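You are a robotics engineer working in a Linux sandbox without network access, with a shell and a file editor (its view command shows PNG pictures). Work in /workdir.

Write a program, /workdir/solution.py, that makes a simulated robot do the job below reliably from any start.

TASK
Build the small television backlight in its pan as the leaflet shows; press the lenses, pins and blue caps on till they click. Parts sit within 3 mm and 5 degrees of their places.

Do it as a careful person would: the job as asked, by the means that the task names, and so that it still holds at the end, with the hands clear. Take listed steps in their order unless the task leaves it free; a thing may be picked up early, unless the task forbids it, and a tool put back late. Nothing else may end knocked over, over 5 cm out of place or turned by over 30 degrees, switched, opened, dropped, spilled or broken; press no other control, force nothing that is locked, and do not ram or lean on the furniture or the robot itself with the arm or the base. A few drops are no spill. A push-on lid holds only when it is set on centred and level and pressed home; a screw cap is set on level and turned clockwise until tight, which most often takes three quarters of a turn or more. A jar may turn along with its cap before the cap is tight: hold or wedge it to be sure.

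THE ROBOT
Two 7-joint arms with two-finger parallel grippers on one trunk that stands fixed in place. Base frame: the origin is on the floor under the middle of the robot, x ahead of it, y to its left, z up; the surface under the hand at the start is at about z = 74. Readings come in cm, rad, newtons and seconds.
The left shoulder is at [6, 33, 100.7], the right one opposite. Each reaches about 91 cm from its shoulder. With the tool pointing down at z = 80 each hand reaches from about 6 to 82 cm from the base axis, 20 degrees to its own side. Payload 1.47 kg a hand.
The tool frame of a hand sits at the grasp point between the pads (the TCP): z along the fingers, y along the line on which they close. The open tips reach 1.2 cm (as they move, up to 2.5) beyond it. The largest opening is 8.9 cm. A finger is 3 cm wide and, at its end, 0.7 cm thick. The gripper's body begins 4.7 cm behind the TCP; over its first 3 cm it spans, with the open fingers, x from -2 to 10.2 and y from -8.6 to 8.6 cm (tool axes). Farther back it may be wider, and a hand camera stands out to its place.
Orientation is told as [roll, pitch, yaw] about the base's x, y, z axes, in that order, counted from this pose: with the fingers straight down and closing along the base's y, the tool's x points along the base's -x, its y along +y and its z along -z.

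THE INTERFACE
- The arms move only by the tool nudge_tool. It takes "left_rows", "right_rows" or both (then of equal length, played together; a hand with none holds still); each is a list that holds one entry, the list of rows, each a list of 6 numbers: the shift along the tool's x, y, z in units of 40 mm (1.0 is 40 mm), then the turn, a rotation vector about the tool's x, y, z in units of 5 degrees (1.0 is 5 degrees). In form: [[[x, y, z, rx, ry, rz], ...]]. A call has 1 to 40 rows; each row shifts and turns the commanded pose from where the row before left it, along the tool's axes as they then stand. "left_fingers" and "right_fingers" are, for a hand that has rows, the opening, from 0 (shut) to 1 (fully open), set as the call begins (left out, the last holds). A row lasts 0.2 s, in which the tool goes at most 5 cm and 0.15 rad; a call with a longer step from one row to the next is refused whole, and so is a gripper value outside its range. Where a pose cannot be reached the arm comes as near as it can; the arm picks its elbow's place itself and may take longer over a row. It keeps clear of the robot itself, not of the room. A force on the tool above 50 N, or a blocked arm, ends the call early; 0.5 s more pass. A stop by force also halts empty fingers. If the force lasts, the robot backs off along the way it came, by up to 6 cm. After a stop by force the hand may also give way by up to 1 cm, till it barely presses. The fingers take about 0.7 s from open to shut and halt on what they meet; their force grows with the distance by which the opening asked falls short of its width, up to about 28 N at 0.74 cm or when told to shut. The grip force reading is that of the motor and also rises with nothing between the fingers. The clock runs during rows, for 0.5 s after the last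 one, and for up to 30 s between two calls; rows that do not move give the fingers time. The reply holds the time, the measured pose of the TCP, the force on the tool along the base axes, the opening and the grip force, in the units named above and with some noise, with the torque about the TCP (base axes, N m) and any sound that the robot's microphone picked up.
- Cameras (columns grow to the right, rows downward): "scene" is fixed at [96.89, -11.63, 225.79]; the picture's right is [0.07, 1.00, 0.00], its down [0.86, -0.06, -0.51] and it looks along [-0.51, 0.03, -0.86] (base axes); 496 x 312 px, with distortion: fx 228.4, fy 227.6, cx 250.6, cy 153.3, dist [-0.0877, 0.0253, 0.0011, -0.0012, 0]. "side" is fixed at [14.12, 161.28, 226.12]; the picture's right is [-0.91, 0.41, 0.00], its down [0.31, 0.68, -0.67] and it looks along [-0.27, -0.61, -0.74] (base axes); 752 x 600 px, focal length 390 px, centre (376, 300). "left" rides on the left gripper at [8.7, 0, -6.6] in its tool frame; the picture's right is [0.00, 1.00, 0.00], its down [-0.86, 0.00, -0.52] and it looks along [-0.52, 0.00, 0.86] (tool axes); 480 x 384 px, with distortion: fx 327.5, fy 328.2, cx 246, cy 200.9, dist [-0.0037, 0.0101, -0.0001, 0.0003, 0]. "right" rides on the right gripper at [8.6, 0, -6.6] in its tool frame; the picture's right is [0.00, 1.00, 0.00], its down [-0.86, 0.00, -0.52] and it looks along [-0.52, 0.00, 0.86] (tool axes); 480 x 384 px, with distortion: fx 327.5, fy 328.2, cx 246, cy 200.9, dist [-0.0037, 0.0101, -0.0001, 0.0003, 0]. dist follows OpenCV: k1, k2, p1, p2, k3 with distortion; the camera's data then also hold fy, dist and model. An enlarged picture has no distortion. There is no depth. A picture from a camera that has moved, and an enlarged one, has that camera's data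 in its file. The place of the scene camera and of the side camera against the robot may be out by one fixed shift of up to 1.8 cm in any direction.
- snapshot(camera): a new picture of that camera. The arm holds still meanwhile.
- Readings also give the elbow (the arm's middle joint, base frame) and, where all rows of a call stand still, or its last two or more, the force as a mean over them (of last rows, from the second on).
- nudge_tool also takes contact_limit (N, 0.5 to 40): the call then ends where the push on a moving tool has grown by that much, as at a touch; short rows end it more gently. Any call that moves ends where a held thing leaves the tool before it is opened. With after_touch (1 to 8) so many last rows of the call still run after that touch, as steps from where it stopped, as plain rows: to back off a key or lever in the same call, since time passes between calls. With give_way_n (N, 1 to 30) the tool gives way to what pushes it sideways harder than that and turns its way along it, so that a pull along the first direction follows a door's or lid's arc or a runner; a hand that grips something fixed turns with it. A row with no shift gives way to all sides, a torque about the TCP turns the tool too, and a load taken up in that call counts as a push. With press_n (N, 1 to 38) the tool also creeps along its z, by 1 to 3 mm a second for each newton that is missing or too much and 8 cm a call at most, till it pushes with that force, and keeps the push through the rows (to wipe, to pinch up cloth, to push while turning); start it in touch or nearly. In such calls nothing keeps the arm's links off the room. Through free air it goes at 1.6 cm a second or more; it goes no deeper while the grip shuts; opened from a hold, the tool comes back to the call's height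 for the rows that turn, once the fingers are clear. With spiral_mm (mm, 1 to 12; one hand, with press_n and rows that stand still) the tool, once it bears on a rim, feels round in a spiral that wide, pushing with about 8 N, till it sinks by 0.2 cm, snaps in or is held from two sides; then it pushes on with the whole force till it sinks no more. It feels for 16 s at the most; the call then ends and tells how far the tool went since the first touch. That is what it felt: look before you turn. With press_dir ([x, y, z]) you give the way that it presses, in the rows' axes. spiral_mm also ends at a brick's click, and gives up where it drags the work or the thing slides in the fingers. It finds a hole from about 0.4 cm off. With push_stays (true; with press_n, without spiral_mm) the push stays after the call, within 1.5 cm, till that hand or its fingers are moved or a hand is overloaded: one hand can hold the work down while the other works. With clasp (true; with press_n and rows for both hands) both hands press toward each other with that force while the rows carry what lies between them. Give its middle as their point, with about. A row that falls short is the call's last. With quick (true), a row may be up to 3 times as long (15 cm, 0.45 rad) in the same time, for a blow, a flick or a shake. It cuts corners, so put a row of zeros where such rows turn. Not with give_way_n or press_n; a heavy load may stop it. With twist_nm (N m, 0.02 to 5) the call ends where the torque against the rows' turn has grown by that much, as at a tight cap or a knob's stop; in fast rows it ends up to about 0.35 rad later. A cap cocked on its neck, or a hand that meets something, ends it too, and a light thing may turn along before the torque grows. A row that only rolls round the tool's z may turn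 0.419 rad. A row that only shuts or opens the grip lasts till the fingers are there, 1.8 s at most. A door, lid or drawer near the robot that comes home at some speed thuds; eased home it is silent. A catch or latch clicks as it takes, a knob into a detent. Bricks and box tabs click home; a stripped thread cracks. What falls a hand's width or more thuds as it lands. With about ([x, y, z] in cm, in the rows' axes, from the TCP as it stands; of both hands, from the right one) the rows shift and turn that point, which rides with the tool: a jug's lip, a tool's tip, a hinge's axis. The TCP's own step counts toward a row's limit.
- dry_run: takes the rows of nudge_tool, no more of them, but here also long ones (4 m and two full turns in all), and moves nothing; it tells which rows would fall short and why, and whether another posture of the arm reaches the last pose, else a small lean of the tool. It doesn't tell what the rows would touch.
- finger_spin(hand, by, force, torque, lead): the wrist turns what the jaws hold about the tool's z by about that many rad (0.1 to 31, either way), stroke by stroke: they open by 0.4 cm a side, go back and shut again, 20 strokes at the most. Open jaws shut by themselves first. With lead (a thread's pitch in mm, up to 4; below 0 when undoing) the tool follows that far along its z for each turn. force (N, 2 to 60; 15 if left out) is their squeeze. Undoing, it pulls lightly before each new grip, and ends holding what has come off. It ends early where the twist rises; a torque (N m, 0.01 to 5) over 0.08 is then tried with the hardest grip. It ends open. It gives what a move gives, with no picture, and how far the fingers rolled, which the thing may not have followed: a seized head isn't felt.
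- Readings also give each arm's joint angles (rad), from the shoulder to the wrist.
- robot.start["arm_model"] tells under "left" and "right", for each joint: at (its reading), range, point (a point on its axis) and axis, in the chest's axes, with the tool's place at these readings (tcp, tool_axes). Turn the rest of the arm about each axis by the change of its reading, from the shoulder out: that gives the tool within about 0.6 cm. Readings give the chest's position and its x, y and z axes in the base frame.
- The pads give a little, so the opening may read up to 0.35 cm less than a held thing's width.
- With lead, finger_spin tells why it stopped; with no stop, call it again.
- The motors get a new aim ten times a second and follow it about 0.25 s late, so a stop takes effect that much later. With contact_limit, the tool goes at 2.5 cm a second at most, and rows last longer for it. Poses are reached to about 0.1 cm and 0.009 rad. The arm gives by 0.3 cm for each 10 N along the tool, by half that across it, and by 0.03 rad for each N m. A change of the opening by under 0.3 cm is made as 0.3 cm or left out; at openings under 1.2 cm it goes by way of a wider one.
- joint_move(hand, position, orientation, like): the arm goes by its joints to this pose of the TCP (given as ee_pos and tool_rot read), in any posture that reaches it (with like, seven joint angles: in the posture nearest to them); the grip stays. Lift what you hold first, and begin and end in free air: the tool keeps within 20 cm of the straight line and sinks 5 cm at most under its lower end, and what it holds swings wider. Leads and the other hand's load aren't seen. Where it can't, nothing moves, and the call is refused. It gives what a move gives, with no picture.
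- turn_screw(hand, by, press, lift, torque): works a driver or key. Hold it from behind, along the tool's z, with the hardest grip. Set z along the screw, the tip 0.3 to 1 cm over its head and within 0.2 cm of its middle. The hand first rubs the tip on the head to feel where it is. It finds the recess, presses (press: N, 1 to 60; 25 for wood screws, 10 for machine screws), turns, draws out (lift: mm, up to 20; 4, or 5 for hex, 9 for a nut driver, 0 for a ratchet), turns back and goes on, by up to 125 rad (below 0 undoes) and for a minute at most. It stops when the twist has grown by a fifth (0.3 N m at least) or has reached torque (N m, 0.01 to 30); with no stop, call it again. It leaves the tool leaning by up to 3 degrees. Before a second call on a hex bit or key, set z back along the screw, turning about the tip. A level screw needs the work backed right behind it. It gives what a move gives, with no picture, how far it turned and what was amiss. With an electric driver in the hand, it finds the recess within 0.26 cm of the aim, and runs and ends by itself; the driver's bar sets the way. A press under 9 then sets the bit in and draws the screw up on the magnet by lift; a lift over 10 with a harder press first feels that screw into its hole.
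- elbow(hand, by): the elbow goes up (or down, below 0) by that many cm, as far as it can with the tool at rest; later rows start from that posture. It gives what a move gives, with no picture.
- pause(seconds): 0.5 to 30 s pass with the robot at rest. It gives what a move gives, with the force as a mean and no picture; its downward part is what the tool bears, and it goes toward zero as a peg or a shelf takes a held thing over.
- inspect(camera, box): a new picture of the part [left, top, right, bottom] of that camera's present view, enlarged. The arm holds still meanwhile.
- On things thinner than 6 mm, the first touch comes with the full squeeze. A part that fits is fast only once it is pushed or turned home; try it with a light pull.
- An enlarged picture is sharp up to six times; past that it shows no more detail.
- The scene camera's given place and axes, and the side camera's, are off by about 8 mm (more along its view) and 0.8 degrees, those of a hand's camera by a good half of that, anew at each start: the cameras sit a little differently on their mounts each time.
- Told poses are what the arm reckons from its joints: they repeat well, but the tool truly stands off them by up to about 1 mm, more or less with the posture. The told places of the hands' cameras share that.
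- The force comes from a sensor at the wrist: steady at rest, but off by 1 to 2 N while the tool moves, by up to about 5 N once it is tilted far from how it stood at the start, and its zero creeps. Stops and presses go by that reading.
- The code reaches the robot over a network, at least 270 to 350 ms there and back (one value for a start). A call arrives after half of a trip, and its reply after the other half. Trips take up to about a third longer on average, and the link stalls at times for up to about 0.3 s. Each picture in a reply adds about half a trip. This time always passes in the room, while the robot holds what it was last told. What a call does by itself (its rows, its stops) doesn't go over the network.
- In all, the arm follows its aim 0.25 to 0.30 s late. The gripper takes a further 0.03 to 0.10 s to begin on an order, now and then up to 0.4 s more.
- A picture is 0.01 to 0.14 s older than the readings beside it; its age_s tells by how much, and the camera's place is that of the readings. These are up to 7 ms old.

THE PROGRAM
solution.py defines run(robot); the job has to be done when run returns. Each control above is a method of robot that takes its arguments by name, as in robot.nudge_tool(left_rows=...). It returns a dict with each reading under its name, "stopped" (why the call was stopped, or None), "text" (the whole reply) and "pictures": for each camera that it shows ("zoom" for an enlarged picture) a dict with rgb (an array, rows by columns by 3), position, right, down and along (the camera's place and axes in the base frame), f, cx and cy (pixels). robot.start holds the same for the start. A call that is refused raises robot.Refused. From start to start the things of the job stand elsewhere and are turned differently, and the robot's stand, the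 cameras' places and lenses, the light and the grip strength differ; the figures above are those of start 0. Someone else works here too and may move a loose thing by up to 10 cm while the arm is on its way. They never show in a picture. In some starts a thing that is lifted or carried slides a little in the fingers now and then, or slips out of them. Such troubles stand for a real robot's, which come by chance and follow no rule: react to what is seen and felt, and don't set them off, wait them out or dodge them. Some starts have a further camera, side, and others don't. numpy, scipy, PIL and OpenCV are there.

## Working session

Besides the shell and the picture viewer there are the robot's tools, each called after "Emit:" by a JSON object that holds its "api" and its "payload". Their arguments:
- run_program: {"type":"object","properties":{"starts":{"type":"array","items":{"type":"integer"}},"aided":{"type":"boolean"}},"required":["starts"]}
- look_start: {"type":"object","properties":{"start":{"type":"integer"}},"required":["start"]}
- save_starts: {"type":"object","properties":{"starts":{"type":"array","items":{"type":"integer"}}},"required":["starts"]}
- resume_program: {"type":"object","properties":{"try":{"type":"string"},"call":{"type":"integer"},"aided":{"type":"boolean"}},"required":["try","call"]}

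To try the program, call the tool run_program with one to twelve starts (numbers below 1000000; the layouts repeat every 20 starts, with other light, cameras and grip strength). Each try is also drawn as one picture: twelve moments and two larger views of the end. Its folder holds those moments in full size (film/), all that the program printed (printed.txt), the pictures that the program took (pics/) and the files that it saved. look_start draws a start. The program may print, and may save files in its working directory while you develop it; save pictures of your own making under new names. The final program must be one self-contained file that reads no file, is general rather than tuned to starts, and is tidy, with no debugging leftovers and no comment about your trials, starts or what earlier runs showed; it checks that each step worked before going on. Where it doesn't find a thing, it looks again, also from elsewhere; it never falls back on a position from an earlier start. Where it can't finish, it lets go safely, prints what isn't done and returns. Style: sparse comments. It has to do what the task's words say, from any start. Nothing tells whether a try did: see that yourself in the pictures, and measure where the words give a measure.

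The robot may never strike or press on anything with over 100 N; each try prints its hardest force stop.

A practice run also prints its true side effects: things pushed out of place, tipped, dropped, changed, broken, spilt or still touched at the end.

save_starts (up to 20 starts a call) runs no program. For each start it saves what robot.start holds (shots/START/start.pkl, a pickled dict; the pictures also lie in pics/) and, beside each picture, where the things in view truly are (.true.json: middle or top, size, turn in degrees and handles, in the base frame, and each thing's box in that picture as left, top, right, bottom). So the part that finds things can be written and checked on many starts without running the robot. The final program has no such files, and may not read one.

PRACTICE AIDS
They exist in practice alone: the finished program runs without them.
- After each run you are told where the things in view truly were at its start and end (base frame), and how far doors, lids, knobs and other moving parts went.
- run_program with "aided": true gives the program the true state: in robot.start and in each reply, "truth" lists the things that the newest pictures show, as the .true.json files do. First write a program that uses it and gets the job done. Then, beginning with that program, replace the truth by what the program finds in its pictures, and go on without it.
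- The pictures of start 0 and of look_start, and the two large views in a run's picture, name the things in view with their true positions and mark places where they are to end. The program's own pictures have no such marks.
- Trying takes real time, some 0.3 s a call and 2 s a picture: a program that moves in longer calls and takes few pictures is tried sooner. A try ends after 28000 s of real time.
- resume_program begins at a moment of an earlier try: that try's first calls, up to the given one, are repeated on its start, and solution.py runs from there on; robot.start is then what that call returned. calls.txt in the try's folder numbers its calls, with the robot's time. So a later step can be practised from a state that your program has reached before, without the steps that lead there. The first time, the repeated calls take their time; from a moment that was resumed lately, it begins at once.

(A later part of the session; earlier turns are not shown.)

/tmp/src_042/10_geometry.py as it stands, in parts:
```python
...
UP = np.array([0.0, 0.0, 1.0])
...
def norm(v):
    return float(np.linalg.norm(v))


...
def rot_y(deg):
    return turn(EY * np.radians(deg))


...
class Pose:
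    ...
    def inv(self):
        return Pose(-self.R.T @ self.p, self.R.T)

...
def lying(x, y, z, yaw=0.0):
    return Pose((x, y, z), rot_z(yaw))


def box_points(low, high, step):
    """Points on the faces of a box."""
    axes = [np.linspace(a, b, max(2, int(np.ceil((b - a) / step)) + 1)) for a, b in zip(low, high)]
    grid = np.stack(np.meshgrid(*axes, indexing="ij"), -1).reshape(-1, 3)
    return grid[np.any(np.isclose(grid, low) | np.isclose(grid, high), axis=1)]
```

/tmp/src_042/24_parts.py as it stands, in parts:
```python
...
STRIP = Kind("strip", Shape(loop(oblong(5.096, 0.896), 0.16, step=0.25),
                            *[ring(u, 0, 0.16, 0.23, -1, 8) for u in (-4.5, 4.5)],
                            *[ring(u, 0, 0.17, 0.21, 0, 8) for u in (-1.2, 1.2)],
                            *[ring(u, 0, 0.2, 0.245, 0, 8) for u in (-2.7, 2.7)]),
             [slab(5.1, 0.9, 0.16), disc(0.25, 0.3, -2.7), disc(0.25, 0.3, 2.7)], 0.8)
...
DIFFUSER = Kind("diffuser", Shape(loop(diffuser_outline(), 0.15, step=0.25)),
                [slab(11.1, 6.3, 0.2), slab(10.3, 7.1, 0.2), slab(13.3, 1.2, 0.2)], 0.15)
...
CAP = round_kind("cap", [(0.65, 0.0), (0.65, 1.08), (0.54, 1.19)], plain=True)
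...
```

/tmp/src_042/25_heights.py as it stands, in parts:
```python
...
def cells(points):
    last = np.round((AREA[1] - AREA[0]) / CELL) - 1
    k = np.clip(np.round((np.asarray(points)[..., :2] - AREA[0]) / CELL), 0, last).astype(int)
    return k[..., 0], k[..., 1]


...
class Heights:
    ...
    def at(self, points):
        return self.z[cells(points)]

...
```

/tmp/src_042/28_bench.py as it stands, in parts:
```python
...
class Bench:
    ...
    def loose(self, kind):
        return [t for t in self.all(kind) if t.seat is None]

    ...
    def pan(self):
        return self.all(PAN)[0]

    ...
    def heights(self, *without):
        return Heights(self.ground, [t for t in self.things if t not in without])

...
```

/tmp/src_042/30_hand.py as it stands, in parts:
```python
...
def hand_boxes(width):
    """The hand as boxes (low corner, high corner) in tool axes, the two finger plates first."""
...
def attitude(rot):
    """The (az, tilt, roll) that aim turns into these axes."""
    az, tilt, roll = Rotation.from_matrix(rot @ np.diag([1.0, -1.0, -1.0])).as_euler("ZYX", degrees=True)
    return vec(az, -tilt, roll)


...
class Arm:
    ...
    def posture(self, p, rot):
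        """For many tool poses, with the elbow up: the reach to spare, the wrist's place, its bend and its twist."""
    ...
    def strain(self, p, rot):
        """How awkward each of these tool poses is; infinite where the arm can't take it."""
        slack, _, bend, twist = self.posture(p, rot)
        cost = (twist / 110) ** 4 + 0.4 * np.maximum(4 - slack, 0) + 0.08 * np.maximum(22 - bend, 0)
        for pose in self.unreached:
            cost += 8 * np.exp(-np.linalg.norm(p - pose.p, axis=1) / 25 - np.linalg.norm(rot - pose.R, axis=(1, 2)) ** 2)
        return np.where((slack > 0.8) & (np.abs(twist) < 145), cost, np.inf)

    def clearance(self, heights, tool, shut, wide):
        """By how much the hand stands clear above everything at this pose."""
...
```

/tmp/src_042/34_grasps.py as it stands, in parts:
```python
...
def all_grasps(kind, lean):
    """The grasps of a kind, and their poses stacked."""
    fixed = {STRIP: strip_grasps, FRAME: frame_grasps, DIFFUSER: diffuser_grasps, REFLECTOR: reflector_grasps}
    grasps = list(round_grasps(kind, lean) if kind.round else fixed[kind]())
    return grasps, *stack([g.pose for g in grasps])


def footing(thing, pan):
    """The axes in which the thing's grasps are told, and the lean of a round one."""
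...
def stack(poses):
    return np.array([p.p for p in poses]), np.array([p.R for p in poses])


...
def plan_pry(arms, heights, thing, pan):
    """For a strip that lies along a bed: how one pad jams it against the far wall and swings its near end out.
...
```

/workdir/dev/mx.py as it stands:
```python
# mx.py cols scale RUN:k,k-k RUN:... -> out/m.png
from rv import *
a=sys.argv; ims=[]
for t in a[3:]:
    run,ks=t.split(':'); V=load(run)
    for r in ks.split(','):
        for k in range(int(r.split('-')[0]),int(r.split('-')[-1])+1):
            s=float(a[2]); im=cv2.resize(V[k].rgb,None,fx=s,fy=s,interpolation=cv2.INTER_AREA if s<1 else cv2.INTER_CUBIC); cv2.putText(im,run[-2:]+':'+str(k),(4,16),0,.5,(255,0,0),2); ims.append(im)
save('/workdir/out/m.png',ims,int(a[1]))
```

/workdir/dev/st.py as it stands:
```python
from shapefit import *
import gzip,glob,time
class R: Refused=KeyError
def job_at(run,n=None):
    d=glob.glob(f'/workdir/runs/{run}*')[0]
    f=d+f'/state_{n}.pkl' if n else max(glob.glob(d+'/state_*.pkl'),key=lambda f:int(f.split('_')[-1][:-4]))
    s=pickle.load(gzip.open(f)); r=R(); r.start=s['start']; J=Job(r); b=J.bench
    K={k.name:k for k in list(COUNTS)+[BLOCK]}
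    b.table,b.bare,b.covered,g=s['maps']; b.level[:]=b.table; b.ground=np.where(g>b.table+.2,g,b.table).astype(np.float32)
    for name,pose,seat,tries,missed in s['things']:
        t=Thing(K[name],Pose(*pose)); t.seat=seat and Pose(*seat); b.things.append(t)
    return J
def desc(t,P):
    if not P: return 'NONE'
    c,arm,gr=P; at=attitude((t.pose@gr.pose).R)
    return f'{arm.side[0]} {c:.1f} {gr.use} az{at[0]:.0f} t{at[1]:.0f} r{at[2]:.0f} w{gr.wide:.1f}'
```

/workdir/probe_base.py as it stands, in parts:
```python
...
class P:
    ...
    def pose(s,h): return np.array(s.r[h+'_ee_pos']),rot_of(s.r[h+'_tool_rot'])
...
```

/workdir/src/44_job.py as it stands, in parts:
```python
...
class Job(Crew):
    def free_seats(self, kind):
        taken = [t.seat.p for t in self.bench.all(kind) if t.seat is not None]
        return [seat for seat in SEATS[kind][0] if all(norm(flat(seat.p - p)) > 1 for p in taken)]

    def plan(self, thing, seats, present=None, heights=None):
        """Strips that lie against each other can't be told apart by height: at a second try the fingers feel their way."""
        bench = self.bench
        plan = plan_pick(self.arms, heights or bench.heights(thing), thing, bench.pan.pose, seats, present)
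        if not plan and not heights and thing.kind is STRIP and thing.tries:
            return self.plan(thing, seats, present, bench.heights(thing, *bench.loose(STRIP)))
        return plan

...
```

```bash
cd /workdir; f=runs/042_start208/printed.txt; n=$(grep -n "done 12" $f | head -1 | cut -d: -f1); tail -n +$n $f | grep -v "(pic \|pressed\|hold firm\|      pan \|aim " | cut -c1-175 | head -170
```

```text
## checkpoint 606 t 1226 done 12
      round 0.79 179 0.79 [ 84.57 -15.8   74.54] [ 84.58 -15.8   74.58]
cap: there is no room for the fingers
      round 0.77 1 0.79 [ 84.6  -15.78  74.45] [ 84.6  -15.78  74.5 ]
cap: there is no room for the fingers
      round 0.76 0 0.76 [ 84.59 -15.78  74.47] [ 84.59 -15.78  74.51]
cap: there is no room for the fingers
      large 0.98 [ 83.7  -53.05  75.95] 0.09128769839085156
      level 0.98 [ 83.7  -53.05  75.96]
   pick diffuser right fit 8.4 [ 81.9 -39.5  77.8] [-84.  15.  10.]
      short 0.02 False width 2.46 [ 0.   0.4 -0.5]
   set down [ 81.8  -39.41  77.74] [-85.05  15.95  10.32] 0.00011459665254114654
## checkpoint 632 t 1272 done 12
      large 0.98 [ 83.72 -53.08  75.97] 0.0667849765799808
      level 0.97 [ 83.73 -53.07  75.96]
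   pick diffuser right fit 8.3 [ 81.8 -39.5  77.8] [-84.  15.  10.]
      short -0.06 False width 2.46 [-0.2  0.8 -0.3]
   set down [ 81.87 -39.5   77.71] [-84.75  15.02   9.63] 0.00011459665254114654
## checkpoint 645 t 1295 done 12
      large 0.98 [ 83.76 -53.09  75.96] 0.08040079879028733
      level 0.97 [ 83.76 -53.08  75.96]
   pick diffuser right fit 8.3 [ 81.9 -39.5  77.8] [-83.  15.  10.]
      short 0.02 False width 2.46 [-0.3  0.6 -0.3]
         (nudge_tool 655: ['stopped in row 4 (right hand): the held thing left the tool; the commanded pose is now the measured one'])
diffuser: it slipped out of the fingers
   search diffuser [(array([ 84.2, -52.9,  76. ]), 0.97)]
## checkpoint 661 t 1319 done 12
      large 0.98 [ 84.27 -52.9   75.96] 0.12376327645264726
      level 0.97 [ 84.28 -52.89  75.96]
   pick diffuser right fit 8.3 [ 82.  -39.4  77.8] [-82.  15.  10.]
      short -0.07 False width 2.46 [ 0.   0.7 -0.1]
   set down [ 81.84 -39.45  77.69] [-84.77  15.01   9.97] 0.00011459347208369784
## checkpoint 674 t 1352 done 12
      large 0.98 [ 83.82 -53.08  75.96] 0.15185695693229026
      level 0.96 [ 83.83 -53.07  75.96]
   pick diffuser right fit 8.3 [ 81.9 -39.5  77.8] [-83.  15.  10.]
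      short 0.06 False width 2.46 [-0.2  0.8 -0.2]
      sway 1.43 [-0.3  0.7 -0.9]
      down 0.07 [-2.2 -0.2  0.2]
      lit 0
      seated 0.88 pan 1.00 [[-0.0, -0.01, 0.06], [-0.01, -0.01, 0.13], [-0.0, -0.0, 0.07], [-0.01, -0.0, 0.15]]
## checkpoint 696 t 1393 done 13
      large 0.81 [ 64.22 -53.32  74.04] 0.35347538914422366
      level 0.8 [ 64.22 -53.31  74.  ]
   pick frame right fit 0.7 [ 58.1 -58.5  76.7] [-84.  -0.   0.]
      short 0.03 False width 1.60 [-0.4  0.6 -0.1]
      sway 1.96 [-0.8  1.4 -0.4]
      down 1.92 [-1.   1.2 -0.6]
      sway 1.25 [-3.1  1.7  0.1]
      down -0.04 [-0.6  1.1  0.1]
      lit 0
      seated 0.89 pan 1.00 [[0.09, -0.02, 0.08], [0.0, -0.02, 0.12], [0.09, 0.11, 0.06], [0.0, 0.11, 0.1]]
## checkpoint 731 t 1461 done 14
      untangle [ 1.62 -0.23 -2.05  2.03 -0.25  0.75  0.04]
      round 0.83 1 0.82 [57.74 -9.82 74.55] [57.74 -9.82 74.56]
   pick cap left fit 2.2 [57.8 -9.9 77.2] [-49.  25.   0.]
      short -0.07 False width 1.29 [ 0.5 -0.1  0.1]
      down 0.65
         (nudge_tool 755: ['heard: snap'])
      press True [-0.1   0.01  0.05]
## checkpoint 758 t 1508 done 15
      round 0.81 178 0.8 [52.51 -9.39 74.52] [52.51 -9.39 74.55]
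   pick cap right fit 2.9 [52.6 -9.5 77.1] [-29.  25.   0.]
      short -0.04 False width 1.29 [-0.2  1.2 -0.2]
      down 0.5
         (nudge_tool 779: ['heard: snap'])
      press True [-0.14  0.04 -0.25]
## checkpoint 782 t 1550 done 16
      round 0.81 179 0.82 [70.1   8.34 74.5 ] [70.11  8.34 74.52]
      round 0.72 4 0.7 [70.12  8.31 74.6 ] [70.1   8.33 74.56]
   pick cap right fit 3.2 [70.3  8.3 77.2] [ 1. 25.  0.]
      short 0.06 False width 1.29 [-0.5  1.1 -0.2]
      down 0.6
         (nudge_tool 806: ['heard: snap'])
      press True [-0.17  0.05 -0.17]
## checkpoint 809 t 1604 done 17
      round 0.78 1 0.76 [ 84.61 -15.75  74.56] [ 84.61 -15.74  74.57]
cap: there is no room for the fingers
## checkpoint 813 t 1610 done 17
      round 0.55 177 0.78 [ 84.59 -15.81  74.37] [ 84.58 -15.75  74.59]
cap: there is no room for the fingers
## checkpoint 817 t 1615 done 17
      round 0.55 0 0.55 [ 84.6  -15.76  74.63] [ 84.6  -15.76  74.61]
cap: there is no room for the fingers
## checkpoint 821 t 1621 done 17
      round 0.75 0 0.76 [ 84.58 -15.75  74.59] [ 84.58 -15.75  74.58]
cap: there is no room for the fingers
## checkpoint 825 t 1628 done 17
      round 0.77 0 0.76 [ 84.58 -15.78  74.59] [ 84.58 -15.78  74.58]
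cap: there is no room for the fingers
## checkpoint 829 t 1634 done 17
      round 0.57 179 0.54 [ 84.6  -15.77  74.47] [ 84.6  -15.77  74.54]
cap: there is no room for the fingers
## checkpoint 835 t 1643 done 17
      round 0.57 178 0.54 [ 84.58 -15.75  74.42] [ 84.59 -15.75  74.53]
cap: there is no room for the fingers
## checkpoint 839 t 1650 done 17
      round 0.54 179 0.53 [ 84.58 -15.73  74.44] [ 84.59 -15.81  74.64]
cap: there is no room for the fingers
## checkpoint 843 t 1658 done 17
      round 0.57 1 0.55 [ 84.57 -15.76  74.47] [ 84.58 -15.76  74.52]
cap: there is no room for the fingers
## checkpoint 847 t 1666 done 17
      round 0.56 177 0.51 [ 84.61 -15.77  74.16] [ 84.56 -15.67  74.6 ]
cap: there is no room for the fingers
## checkpoint 851 t 1673 done 17
      round 0.56 2 0.54 [ 84.63 -15.82  74.19] [ 84.6  -15.78  74.5 ]
cap: there is no room for the fingers
## checkpoint 857 t 1682 done 17
      round 0.54 1 0.54 [ 84.6  -15.76  74.55] [ 84.61 -15.76  74.56]
cap: there is no room for the fingers
## checkpoint 862 t 1690 done 17
      round 0.53 180 0.53 [ 84.58 -15.77  74.51] [ 84.51 -15.7   74.59]
cap: there is no room for the fingers
## checkpoint 866 t 1696 done 17
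      round 0.56 179 0.55 [ 84.59 -15.79  74.53] [ 84.59 -15.79  74.58]
cap: there is no room for the fingers
## checkpoint 870 t 1704 done 17
      round 0.56 1 0.55 [ 84.62 -15.84  74.34] [ 84.59 -15.77  74.57]
cap: there is no room for the fingers
## checkpoint 874 t 1712 done 17
      round 0.5 179 0.48 [ 84.55 -15.91  74.7 ] [ 84.54 -15.91  74.66]
cap: there is no room for the fingers
## checkpoint 878 t 1718 done 17
      round 0.54 179 0.55 [ 84.58 -15.78  74.53] [ 84.58 -15.79  74.59]
cap: there is no room for the fingers
## checkpoint 882 t 1726 done 17
      round 0.54 0 0.55 [ 84.6  -15.75  74.57] [ 84.6  -15.75  74.57]
cap: there is no room for the fingers
## checkpoint 886 t 1733 done 17
      round 0.55 179 0.54 [ 84.6  -15.77  74.49] [ 84.6  -15.76  74.55]
cap: there is no room for the fingers
## checkpoint 890 t 1740 done 17
      round 0.53 1 0.53 [ 84.6  -15.8   74.15] [ 84.57 -15.75  74.6 ]
cap: there is no room for the fingers
## checkpoint 894 t 1746 done 17
      round 0.57 1 0.55 [ 84.6  -15.73  74.63] [ 84.6  -15.73  74.6 ]
cap: there is no room for the fingers
## checkpoint 898 t 1753 done 17
      round 0.54 0 0.53 [ 84.58 -15.75  74.65] [ 84.58 -15.75  74.61]
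cap: there is no room for the fingers
## checkpoint 902 t 1760 done 17
      round 0.52 0 0.53 [ 84.58 -15.76  74.51] [ 84.58 -15.77  74.54]
cap: there is no room for the fingers
## checkpoint 906 t 1768 done 17
      round 0.53 1 0.53 [ 84.6  -15.76  74.45] [ 84.6  -15.76  74.52]
cap: there is no room for the fingers
## checkpoint 910 t 1777 done 17
      round 0.54 0 0.54 [ 84.59 -15.75  74.56] [ 84.59 -15.75  74.57]
cap: there is no room for the fingers
## checkpoint 914 t 1784 done 17



                                                                                                                                                                               
```

```bash
cd /workdir; grep -n -B4 -A2 "pry\|prised" runs/042_start203/printed.txt | grep pic | head; sed -n '/checkpoint 70/,/checkpoint 166/p' runs/042_start203/printed.txt | grep "pic\|checkpoint\|pry" | tr -s ' ' | tr '\n' ' '; echo; sed -n '/checkpoint 606/,/checkpoint 632/p' runs/042_start208/printed.txt | cut -c1-100; sed -n '/checkpoint 809/,/checkpoint 821/p' runs/042_start208/printed.txt | grep pic; grep -n "pry" -A4 runs/03*/printed.txt runs/04[01]*/printed.txt | grep "pry\|on it" | cut -c1-140 | head -60
```

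```text
108-         (pic 40 call 152)
109-         (pic 41 call 154)
112-         (pic 42 call 158)
113-         (pic 43 call 160)
127-         (pic 47 call 185)
128-         (pic 48 call 187)
131-         (pic 49 call 190)
132-         (pic 50 call 192)
149-         (pic 54 call 223)
150-         (pic 55 call 225)
## checkpoint 70 t 158 done 0  (pic 22 call 72)  (pic 23 call 74)  pick strip right fit 1.9 [69.6 -7. 77.4] [11. 28. -7.]  (pic 24 call 82)  (pic 25 call 85)  (pic 26 call 86)  (pic 27 call 93) ## checkpoint 93 t 201 done 1  (pic 28 call 95)  (pic 29 call 97) ## checkpoint 97 t 206 done 1  (pic 30 call 99)  (pic 31 call 101)  pick strip right fit 3.5 [ 57.5 -38.1 76.8] [84. 29. 0.]  (pic 32 call 110)  (pic 33 call 113)  (pic 34 call 114)  (pic 35 call 128)  (pic 36 call 130)  (pic 37 call 132) ## checkpoint 132 t 262 done 1  (pic 38 call 134)  (pic 39 call 136) ## checkpoint 136 t 272 done 1  pry left [69.95 -6.18 77.09] [-91.93 21.96 3.77] [ 0.86 -0.01 0. ] 26  (pic 40 call 152)  (pic 41 call 154)  (pic 42 call 158)  (pic 43 call 160)  (pic 44 call 162) ## checkpoint 162 t 334 done 1  (pic 45 call 164)  (pic 46 call 166) ## checkpoint 166 t 344 done 1 
## checkpoint 606 t 1226 done 12
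         (pic 137 call 608)
         (pic 138 call 610)
      round 0.79 179 0.79 [ 84.57 -15.8   74.54] [ 84.58 -15.8   74.58]
cap: there is no room for the fingers
         (pic 139 call 612)
         (pic 140 call 614)
      round 0.77 1 0.79 [ 84.6  -15.78  74.45] [ 84.6  -15.78  74.5 ]
cap: there is no room for the fingers
         (pic 141 call 616)
         (pic 142 call 618)
      round 0.76 0 0.76 [ 84.59 -15.78  74.47] [ 84.59 -15.78  74.51]
cap: there is no room for the fingers
         (pic 143 call 621)
      large 0.98 [ 83.7  -53.05  75.95] 0.09128769839085156
      level 0.98 [ 83.7  -53.05  75.96]
   pick diffuser right fit 8.4 [ 81.9 -39.5  77.8] [-84.  15.  10.]
      short 0.02 False width 2.46 [ 0.   0.4 -0.5]
         (pic 144 call 627)
      hold firm 0.80 [ 0.09 -0.04  0.  ] 0.87 loose 0.94 [ 0.18 -0.03 -0.18] [ 0.   -1.11 -0.88]
   set down [ 81.8  -39.41  77.74] [-85.05  15.95  10.32] 0.00011459665254114654
## checkpoint 632 t 1272 done 12
         (pic 182 call 811)
         (pic 183 call 813)
         (pic 184 call 815)
         (pic 185 call 817)
         (pic 186 call 819)
         (pic 187 call 821)
runs/034_start76/printed.txt:17:   pry right [70.43 -8.59 77.09] [91.4  21.96  3.77] [-0.36 -0.02  0.  ] -26
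runs/034_start76/printed.txt-18-      on it [0.04 0.03 0.45] [-1.  -0.7  0.7]
runs/034_start76/printed.txt-19-      on it [ 0.01 -0.02  0.13] [-0.8 -0.3  0.6]
runs/039_start148/printed.txt:52:   pry right [ 73.07 -18.98  77.  ] [-89.44  14.97   3.62] [1.63 0.04 0.  ] 26
runs/039_start148/printed.txt-53-      on it [0.   0.07 0.26] [-0.4 -0.1  0.9]
runs/039_start148/printed.txt-54-      on it [0.02 0.04 0.29] [-0.1  0.   0.7]
runs/040_start153/printed.txt:176:   pry right [ 72.86 -22.61  77.09] [88.48 21.96 -3.77] [ 0.42 -0.02  0.  ] -26
runs/040_start153/printed.txt-177-      on it [0.01 0.07 0.57] [ 0.6  1.7 -0.7]
runs/040_start153/printed.txt-178-      on it [0.03 0.06 0.49] [ 0.8  1.5 -0.8]
runs/040_start153/printed.txt:195:   pry right [ 72.83 -22.58  77.09] [88.53 21.96 -3.77] [ 0.48 -0.02  0.  ] -26
runs/040_start153/printed.txt-196-      on it [0.03 0.09 0.48] [ 0.7  1.5 -0.9]
runs/040_start153/printed.txt-197-      on it [0.08 0.09 0.52] [ 0.6  1.8 -1.1]
runs/040_start153/printed.txt:214:   pry right [ 72.84 -22.62  77.09] [88.57 21.96 -3.77] [ 0.75 -0.04  0.  ] -26
runs/040_start153/printed.txt-215-      on it [0.08 0.03 0.54] [ 0.4  1.4 -0.9]
runs/040_start153/printed.txt-216-      on it [ 0.04 -0.    0.53] [ 0.6  1.8 -0.7]
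runs/040_start162/printed.txt:63:   pry left [68.12 -1.18 77.09] [-91.63  21.96   3.77] [ 0.86 -0.    0.  ] 26
runs/040_start162/printed.txt-64-      on it [ 0.05 -0.14  0.21] [ 0.5 -0.8  1.2]
runs/040_start162/printed.txt-65-      on it [0.05 0.02 0.37] [ 0.6 -0.9  0.8]
runs/040_start162/printed.txt:84:   pry left [68.23 -1.11 77.09] [-91.41  21.96   3.77] [0.91 0.   0.  ] 26
runs/040_start162/printed.txt-85-      on it [ 0.04 -0.09  0.46] [ 0.4 -0.9  1.1]
runs/040_start162/printed.txt-86-      on it [ 0.01 -0.08  0.58] [ 0.4 -0.7  1. ]
```

```bash
cd /workdir/dev; OMP_NUM_THREADS=1 python3 mx.py 3 1.0 042_start203:38,39,42,45 042_start208:137,138,139,183,185
```

```text
(no output)
```

View /workdir/out/m.png

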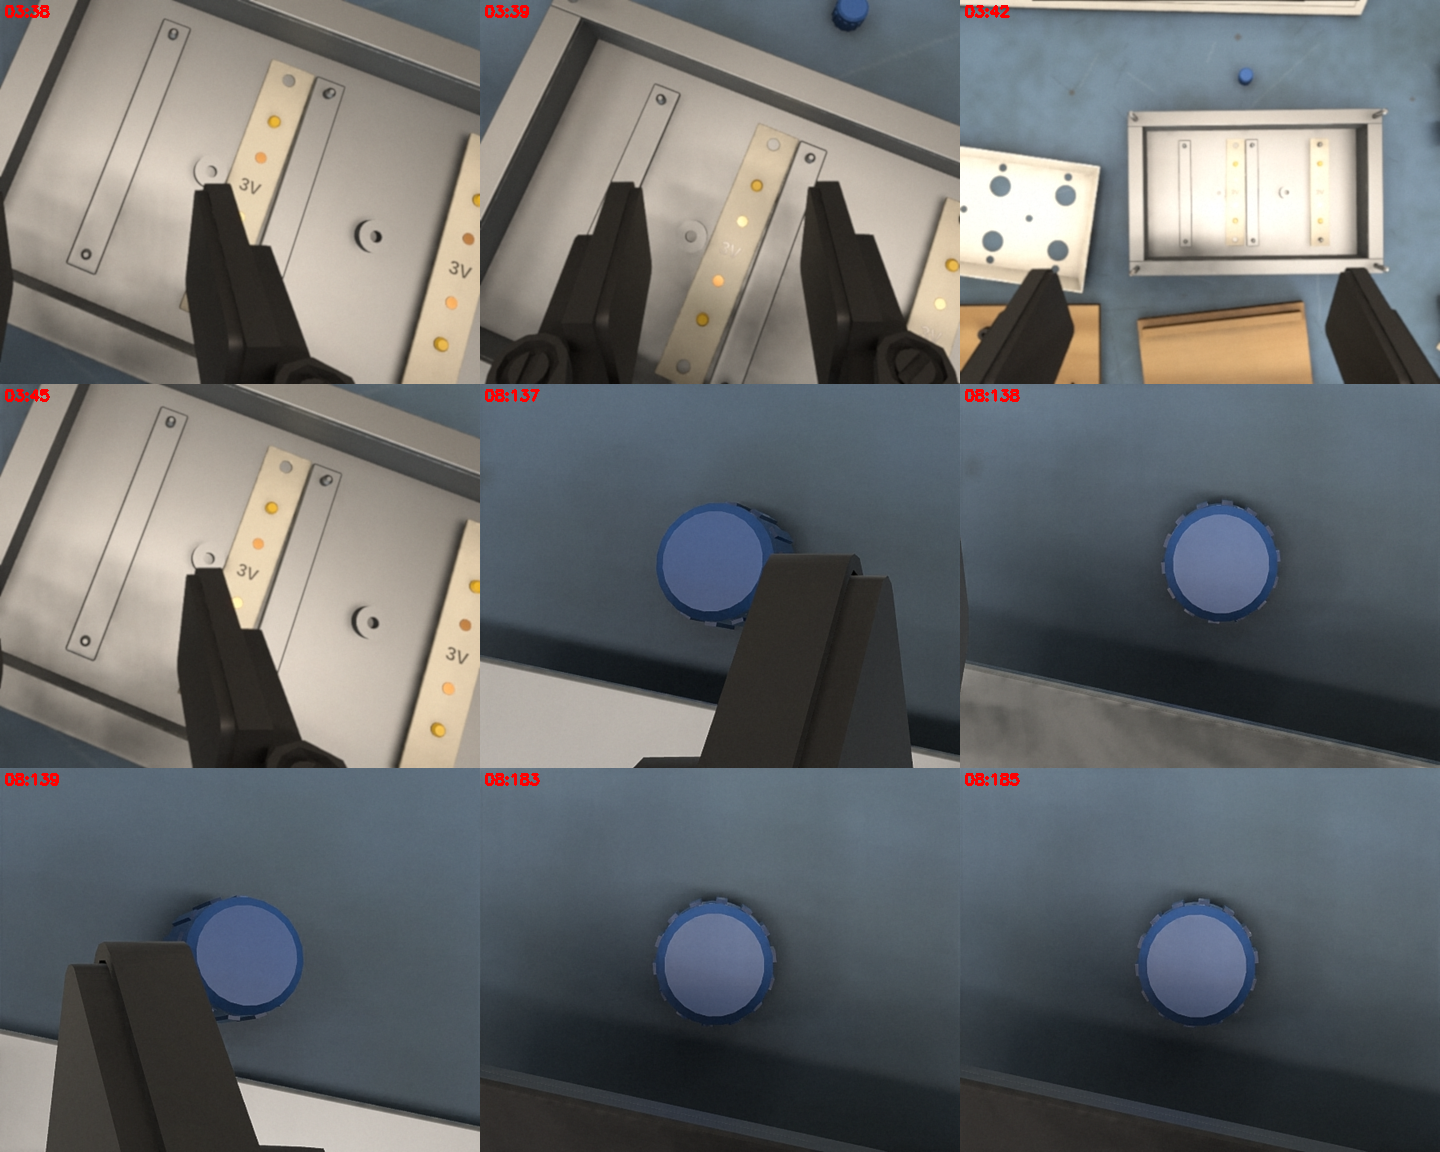

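```bash
cd /workdir/dev; cat > t_203.py <<'E'
from st import *
J=job_at('042_start203',136); b=J.bench
t=min(b.loose(STRIP),key=lambda t:norm(t.pose.p-b.pan.pose.p)); pan=b.pan.pose
print(pan.p,pan.yaw,t.pose.p,t.pose.yaw,(pan.inv()@t.pose).p)
H=b.heights(t)
arm,tool,width,way,steps=plan_pry(J.arms,H,t,pan)
for lo,hi in hand_boxes(width)[:8]:
    P=tool(box_points(lo,hi,.05)); g=P[:,2]-H.at(P); k=g.argmin(); print(round(g[k],2),pan.inv()(P[k]), pan.inv()(P[P[:,2].argmin()]))
print('208')
J=job_at('042_start208',632); b=J.bench; pan=b.pan.pose
c=max(b.loose(CAP),key=lambda t:t.pose.p[0]); print(pan.p,pan.yaw,c.pose.p,pan.inv()(c.middle)); H=b.heights(c)
print(b.ground[cells(c.middle+np.array([[dx,dy,0] for dx in (0,2,4,6,8) for dy in (-6,-3,0,3,6)]))].reshape(5,5))
axes,lean=footing(c,pan); gs,p,rot=all_grasps(CAP,lean); p,rot=axes(p),axes.R@rot
for arm in J.arms:
    s=arm.strain(p,rot); R=[]
    for k in np.flatnonzero(np.isfinite(s)&(rot[:,2,2]<-.55)&(rot[:,2,0]>-.6)):
        R.append((arm.clearance(H,Pose(p[k],rot[k]),gs[k].width,gs[k].wide)+gs[k].give,gs[k].give,gs[k].use,s[k],*attitude(rot[k]).round(),gs[k].wide))
    for r in sorted(R,reverse=True)[:8]: print(arm.side,np.round(r[0],2),r[1:])
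for n in (23,):
    J=job_at('042_start208',n); b=J.bench; c=max(b.loose(CAP),key=lambda t:t.pose.p[0]); print(b.pan.pose.p,c.pose.p,desc(c,J.plan(c,[])))
E
ls ../runs/042_start208 | grep state | sort -t_ -k2 -n | tr '\n' ' '; OMP_NUM_THREADS=1 python3 t_203.py; sed -n '/checkpoint 340/,$p' ../runs/042_start203/printed.txt | grep -v "pic \|out of reach" | cut -c1-130 | head -70
```

```text
state_24.pkl state_44.pkl state_69.pkl state_88.pkl state_106.pkl state_125.pkl state_150.pkl state_179.pkl state_203.pkl state_209.pkl state_233.pkl state_246.pkl state_256.pkl state_260.pkl state_283.pkl state_306.pkl state_330.pkl state_355.pkl state_381.pkl state_403.pkl state_428.pkl state_450.pkl state_470.pkl state_495.pkl state_524.pkl state_547.pkl state_564.pkl state_582.pkl state_606.pkl state_632.pkl state_645.pkl state_661.pkl state_674.pkl state_696.pkl state_731.pkl state_758.pkl state_782.pkl state_809.pkl state_813.pkl state_817.pkl state_821.pkl state_825.pkl state_829.pkl state_835.pkl state_839.pkl state_843.pkl state_847.pkl state_851.pkl state_857.pkl state_862.pkl state_866.pkl state_870.pkl state_874.pkl state_878.pkl state_882.pkl state_886.pkl state_890.pkl state_894.pkl state_898.pkl state_902.pkl state_906.pkl state_910.pkl state_914.pkl [71.67  -7.551 74.   ] 90.31288270256776 [71.705 -5.942 74.3  ] 179.48713262032638 [ 1.608 -0.043  0.3  ]
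-0.1 [0.211 4.499 1.005] [1.982 5.094 0.254]
0.34 [ 1.89  -1.254  0.642] [ 1.89  -1.254  0.642]
1.1 [0.206 4.477 2.197] [1.939 5.707 1.426]
1.55 [ 1.84  -1.179  1.847] [ 1.84  -1.179  1.847]
0.38 [3.299 6.891 3.078] [3.299 6.891 3.078]
3.27 [ 3.184 -1.094  3.566] [ 3.184 -1.094  3.566]
2.13 [4.241 7.361 4.831] [4.268 9.241 4.716]
5.04 [ 4.12  -0.998  5.342] [ 4.12  -0.998  5.342]
208
[ 75.932 -23.2    74.   ] 90.48593681696907 [ 84.588 -15.776  73.944] [ 7.35  -8.718  0.514]
[[74. 74. 74. 74. 74.]
 [74. 74. 74. 74. 74.]
 [74. 74. 74. 74. 74.]
 [74. 74. 74. 74. 74.]
 [74. 74. 74. 74. 74.]]
right -0.68 (np.float64(0.55), 'fit', np.float64(1.2463960330676862), np.float64(-10.0), np.float64(25.0), np.float64(-0.0), 2.3)
right -0.69 (np.float64(0.55), 'fit', np.float64(1.2463960330676862), np.float64(-10.0), np.float64(25.0), np.float64(-0.0), 1.8)
right -0.88 (0.6, 'fit', np.float64(0.8414067326698327), np.float64(-20.0), np.float64(32.0), np.float64(0.0), 1.8)
right -0.94 (0.6, 'shift', np.float64(3.20239886180412), np.float64(160.0), np.float64(-30.0), np.float64(0.0), 1.8)
right -0.95 (0.6, 'shift', np.float64(3.2230935481474483), np.float64(160.0), np.float64(-30.0), np.float64(0.0), 1.8)
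right -0.97 (0.6, 'fit', np.float64(0.1327552335893806), np.float64(20.0), np.float64(32.0), np.float64(0.0), 1.8)
right -1.01 (0.6, 'fit', np.float64(0.8414067326698327), np.float64(-20.0), np.float64(32.0), np.float64(0.0), 2.3)
right -1.1 (0.6, 'fit', np.float64(0.0253290047690119), np.float64(20.0), np.float64(39.0), np.float64(0.0), 2.3)
## checkpoint 340 t 714 done 1
      strip 0.7 2 [71.81 -5.93 74.29] 14.540117203691583
      level 0.64 [71.81 -5.93 74.3 ]
      grounded 0.0
strip: there is no room for the fingers
## checkpoint 344 t 723 done 1
   pry left [69.99 -6.04 77.09] [-91.56  21.96   3.77] [ 0.79 -0.    0.  ] 26
      on it [-0.06  0.28  0.26] [-0.5  0.1  1.5]
      on it [0.04 0.33 0.26] [-0.4  0.4  1.3]
      pan found 0.93 [-0.01  0.    0.13] 90.53241486113633
strip: it has been prised up
   search strip [(array([71.9, -5.9, 74.4]), 0.65)]
## checkpoint 377 t 787 done 1
      strip 0.7 2 [71.85 -5.92 74.28] 13.965615524808703
      level 0.66 [71.85 -5.92 74.3 ]
      grounded 0.0
strip: there is no room for the fingers
## checkpoint 381 t 796 done 1
   pry left [69.98 -6.03 77.09] [-91.53  21.96   3.77] [ 0.74 -0.    0.  ] 26
      on it [-0.11  0.2   0.29] [-0.8  0.4  1.2]
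      on it [-0.11  0.27  0.28] [-0.5  0.1  1.5]
      pan found 0.92 [-0.09 -0.    0.13] 90.77394486230808
strip: it has been prised up
   search strip [(array([72.1, -5.8, 74.4]), 0.64)]
## checkpoint 415 t 862 done 1
      strip 0.67 2 [72.03 -5.92 74.27] 5.459029022661783
      level 0.62 [72.03 -5.91 74.3 ]
      grounded 0.0
strip: there is no room for the fingers
## checkpoint 419 t 872 done 1
   pry left [69.89 -6.01 77.09] [-91.58  21.96   3.77] [ 0.46 -0.    0.  ] 26
      on it [0.1  0.34 0.21] [-0.6  0.4  1.3]
      on it [0.08 0.44 0.19] [-0.4  0.3  1.1]
      pan found 0.90 [ 0.01 -0.01  0.14] 90.74820667868974
strip: it has been prised up
   search strip [(array([72.1, -5.9, 74.4]), 0.61)]
## checkpoint 452 t 942 done 1



                                                                                                                                  Traceback (most recent call last):
  File "/workdir/dev/t_203.py", line 20, in <module>
    J=job_at('042_start208',n); b=J.bench; c=max(b.loose(CAP),key=lambda t:t.pose.p[0]); print(b.pan.pose.p,c.pose.p,desc(c,J.plan(c,[])))
  File "/workdir/dev/st.py", line 7, in job_at
    s=pickle.load(gzip.open(f)); r=R(); r.start=s['start']; J=Job(r); b=J.bench
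                  ~~~~~~~~~^^^
    binary_file = GzipFile(filename, gz_mode, compresslevel)
    fileobj = self.myfileobj = builtins.open(filename, mode or 'rb')
                               ~~~~~~~~~~~~~^^^^^^^^^^^^^^^^^^^^^^^^
FileNotFoundError: [Errno 2] No such file or directory: '/workdir/runs/042_start208/state_23.pkl'
```

```bash
cd /workdir/dev; cat > t_208.py <<'E'
from st import *
J=job_at('042_start208',632); b=J.bench; pan=b.pan.pose
t=b.loose(DIFFUSER)[0]; H=b.heights(t); seats=J.free_seats(DIFFUSER); P=J.plan(t,seats); print(desc(t,P))
arm,g=P[1:]
for d in (0,-1,1,-2,2):
  for dz in (0,.2):
    hold=(t.pose@g.pose).inv()@Pose(t.pose.p+dz*UP,rot_y(d)@t.pose.R)
    for yaw in (0,180):
        tool=pan@seats[0]@lying(0,0,0,yaw)@hold.inv()
        s=arm.posture(tool.p[None],tool.R[None])
        print(d,dz,yaw,attitude(tool.R).round(),s[0],s[3],arm.strain(*stack([tool])),round(arm.clearance(H,tool,2.4,3.2),2))
E
OMP_NUM_THREADS=1 python3 t_208.py; grep -c "set down" ../runs/042*/printed.txt;  grep -h "^[a-z]*: " ../runs/042*/printed.txt | sort | uniq -c; sed -n '/checkpoint 606/,/checkpoint 696/p' ../runs/042_start208/printed.txt | grep hold
```

```text
r 8.2 fit az-84 t15 r10 w3.6
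0 0 0 [-90.  15.  10.] [0.881] [-115.249] [2.453] 1.34
0 0 180 [90. 15. 10.] [-3.151] [97.898] [inf] 1.34
0 0.2 0 [-90.  15.  10.] [0.883] [-115.303] [2.454] 1.14
0 0.2 180 [90. 15. 10.] [-3.144] [97.935] [inf] 1.14
-1 0 0 [-89.  15.   9.] [0.501] [-114.162] [inf] 1.4
-1 0 180 [91. 15.  9.] [-2.685] [98.129] [inf] 1.4
-1 0.2 0 [-89.  15.   9.] [0.508] [-114.223] [inf] 1.2
-1 0.2 180 [91. 15.  9.] [-2.681] [98.166] [inf] 1.2
1 0 0 [-90.  15.  11.] [1.256] [-116.264] [2.346] 1.27
1 0 180 [90. 15. 11.] [-3.618] [97.666] [inf] 1.27
1 0.2 0 [-90.  15.  11.] [1.254] [-116.315] [2.348] 1.07
1 0.2 180 [90. 15. 11.] [-3.607] [97.703] [inf] 1.07
-2 0 0 [-89.  15.   8.] [0.118] [-112.799] [inf] 1.47
-2 0 180 [91. 15.  8.] [-2.218] [98.361] [inf] 1.47
-2 0.2 0 [-89.  15.   8.] [0.128] [-112.883] [inf] 1.27
-2 0.2 180 [91. 15.  8.] [-2.218] [98.398] [inf] 1.27
2 0 0 [-90.  15.  12.] [1.626] [-117.254] [2.241] 1.21
2 0 180 [90. 15. 12.] [-4.084] [97.435] [inf] 1.21
2 0.2 0 [-90.  15.  12.] [1.621] [-117.302] [2.245] 1.01
2 0.2 180 [90. 15. 12.] [-4.07] [97.472] [inf] 1.01
../runs/042_start200/printed.txt:5
../runs/042_start201/printed.txt:4
../runs/042_start203/printed.txt:0
../runs/042_start205/printed.txt:5
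../runs/042_start207/printed.txt:6
../runs/042_start208/printed.txt:10
../runs/042_start212/printed.txt:4
../runs/042_start214/printed.txt:5
../runs/042_start216/printed.txt:4
../runs/042_start217/printed.txt:3
     28 cap: there is no room for the fingers
      2 diffuser: it slipped out of the fingers
      1 frame: it isn't where it was seen
      4 lens: it slipped out of the fingers
      1 pin: it slipped out of the fingers
      1 reflector: it slipped out of the fingers
      1 strip: it doesn't sit right
     11 strip: it has been prised up
      3 strip: it isn't where it was seen
      7 strip: it slipped out of the fingers
      1 strip: the arm can't get there
      4 strip: the fingers didn't close on it
     14 strip: there is no room for the fingers
      hold firm 0.80 [ 0.09 -0.04  0.  ] 0.87 loose 0.94 [ 0.18 -0.03 -0.18] [ 0.   -1.11 -0.88]
      hold firm 0.88 [ 0.11 -0.03  0.  ] 0.82 loose 0.93 [ 0.18 -0.02 -0.1 ] [ 0.06 -0.6  -0.85]
      hold firm 0.72 [ 0.02 -0.06  0.  ] 0.9 loose 0.93 [ 0.19 -0.03 -0.26] [-0.29 -1.47 -1.01]
      hold firm 0.90 [ 0.12 -0.01  0.  ] 0.83 loose 0.94 [ 0.17  0.   -0.08] [-0.   -0.57 -0.92]
      hold firm 0.66 [-0.05 -0.05  0.  ] 1.0 loose 0.95 [ 0.24  0.02 -0.48] [-0.74 -2.51 -1.18]
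      hold firm 0.68 [-0.05 -0.01  0.  ] 0.27 loose 0.83 [ 0.1  0.  -0.2] [-0.39 -1.   -0.42]
```

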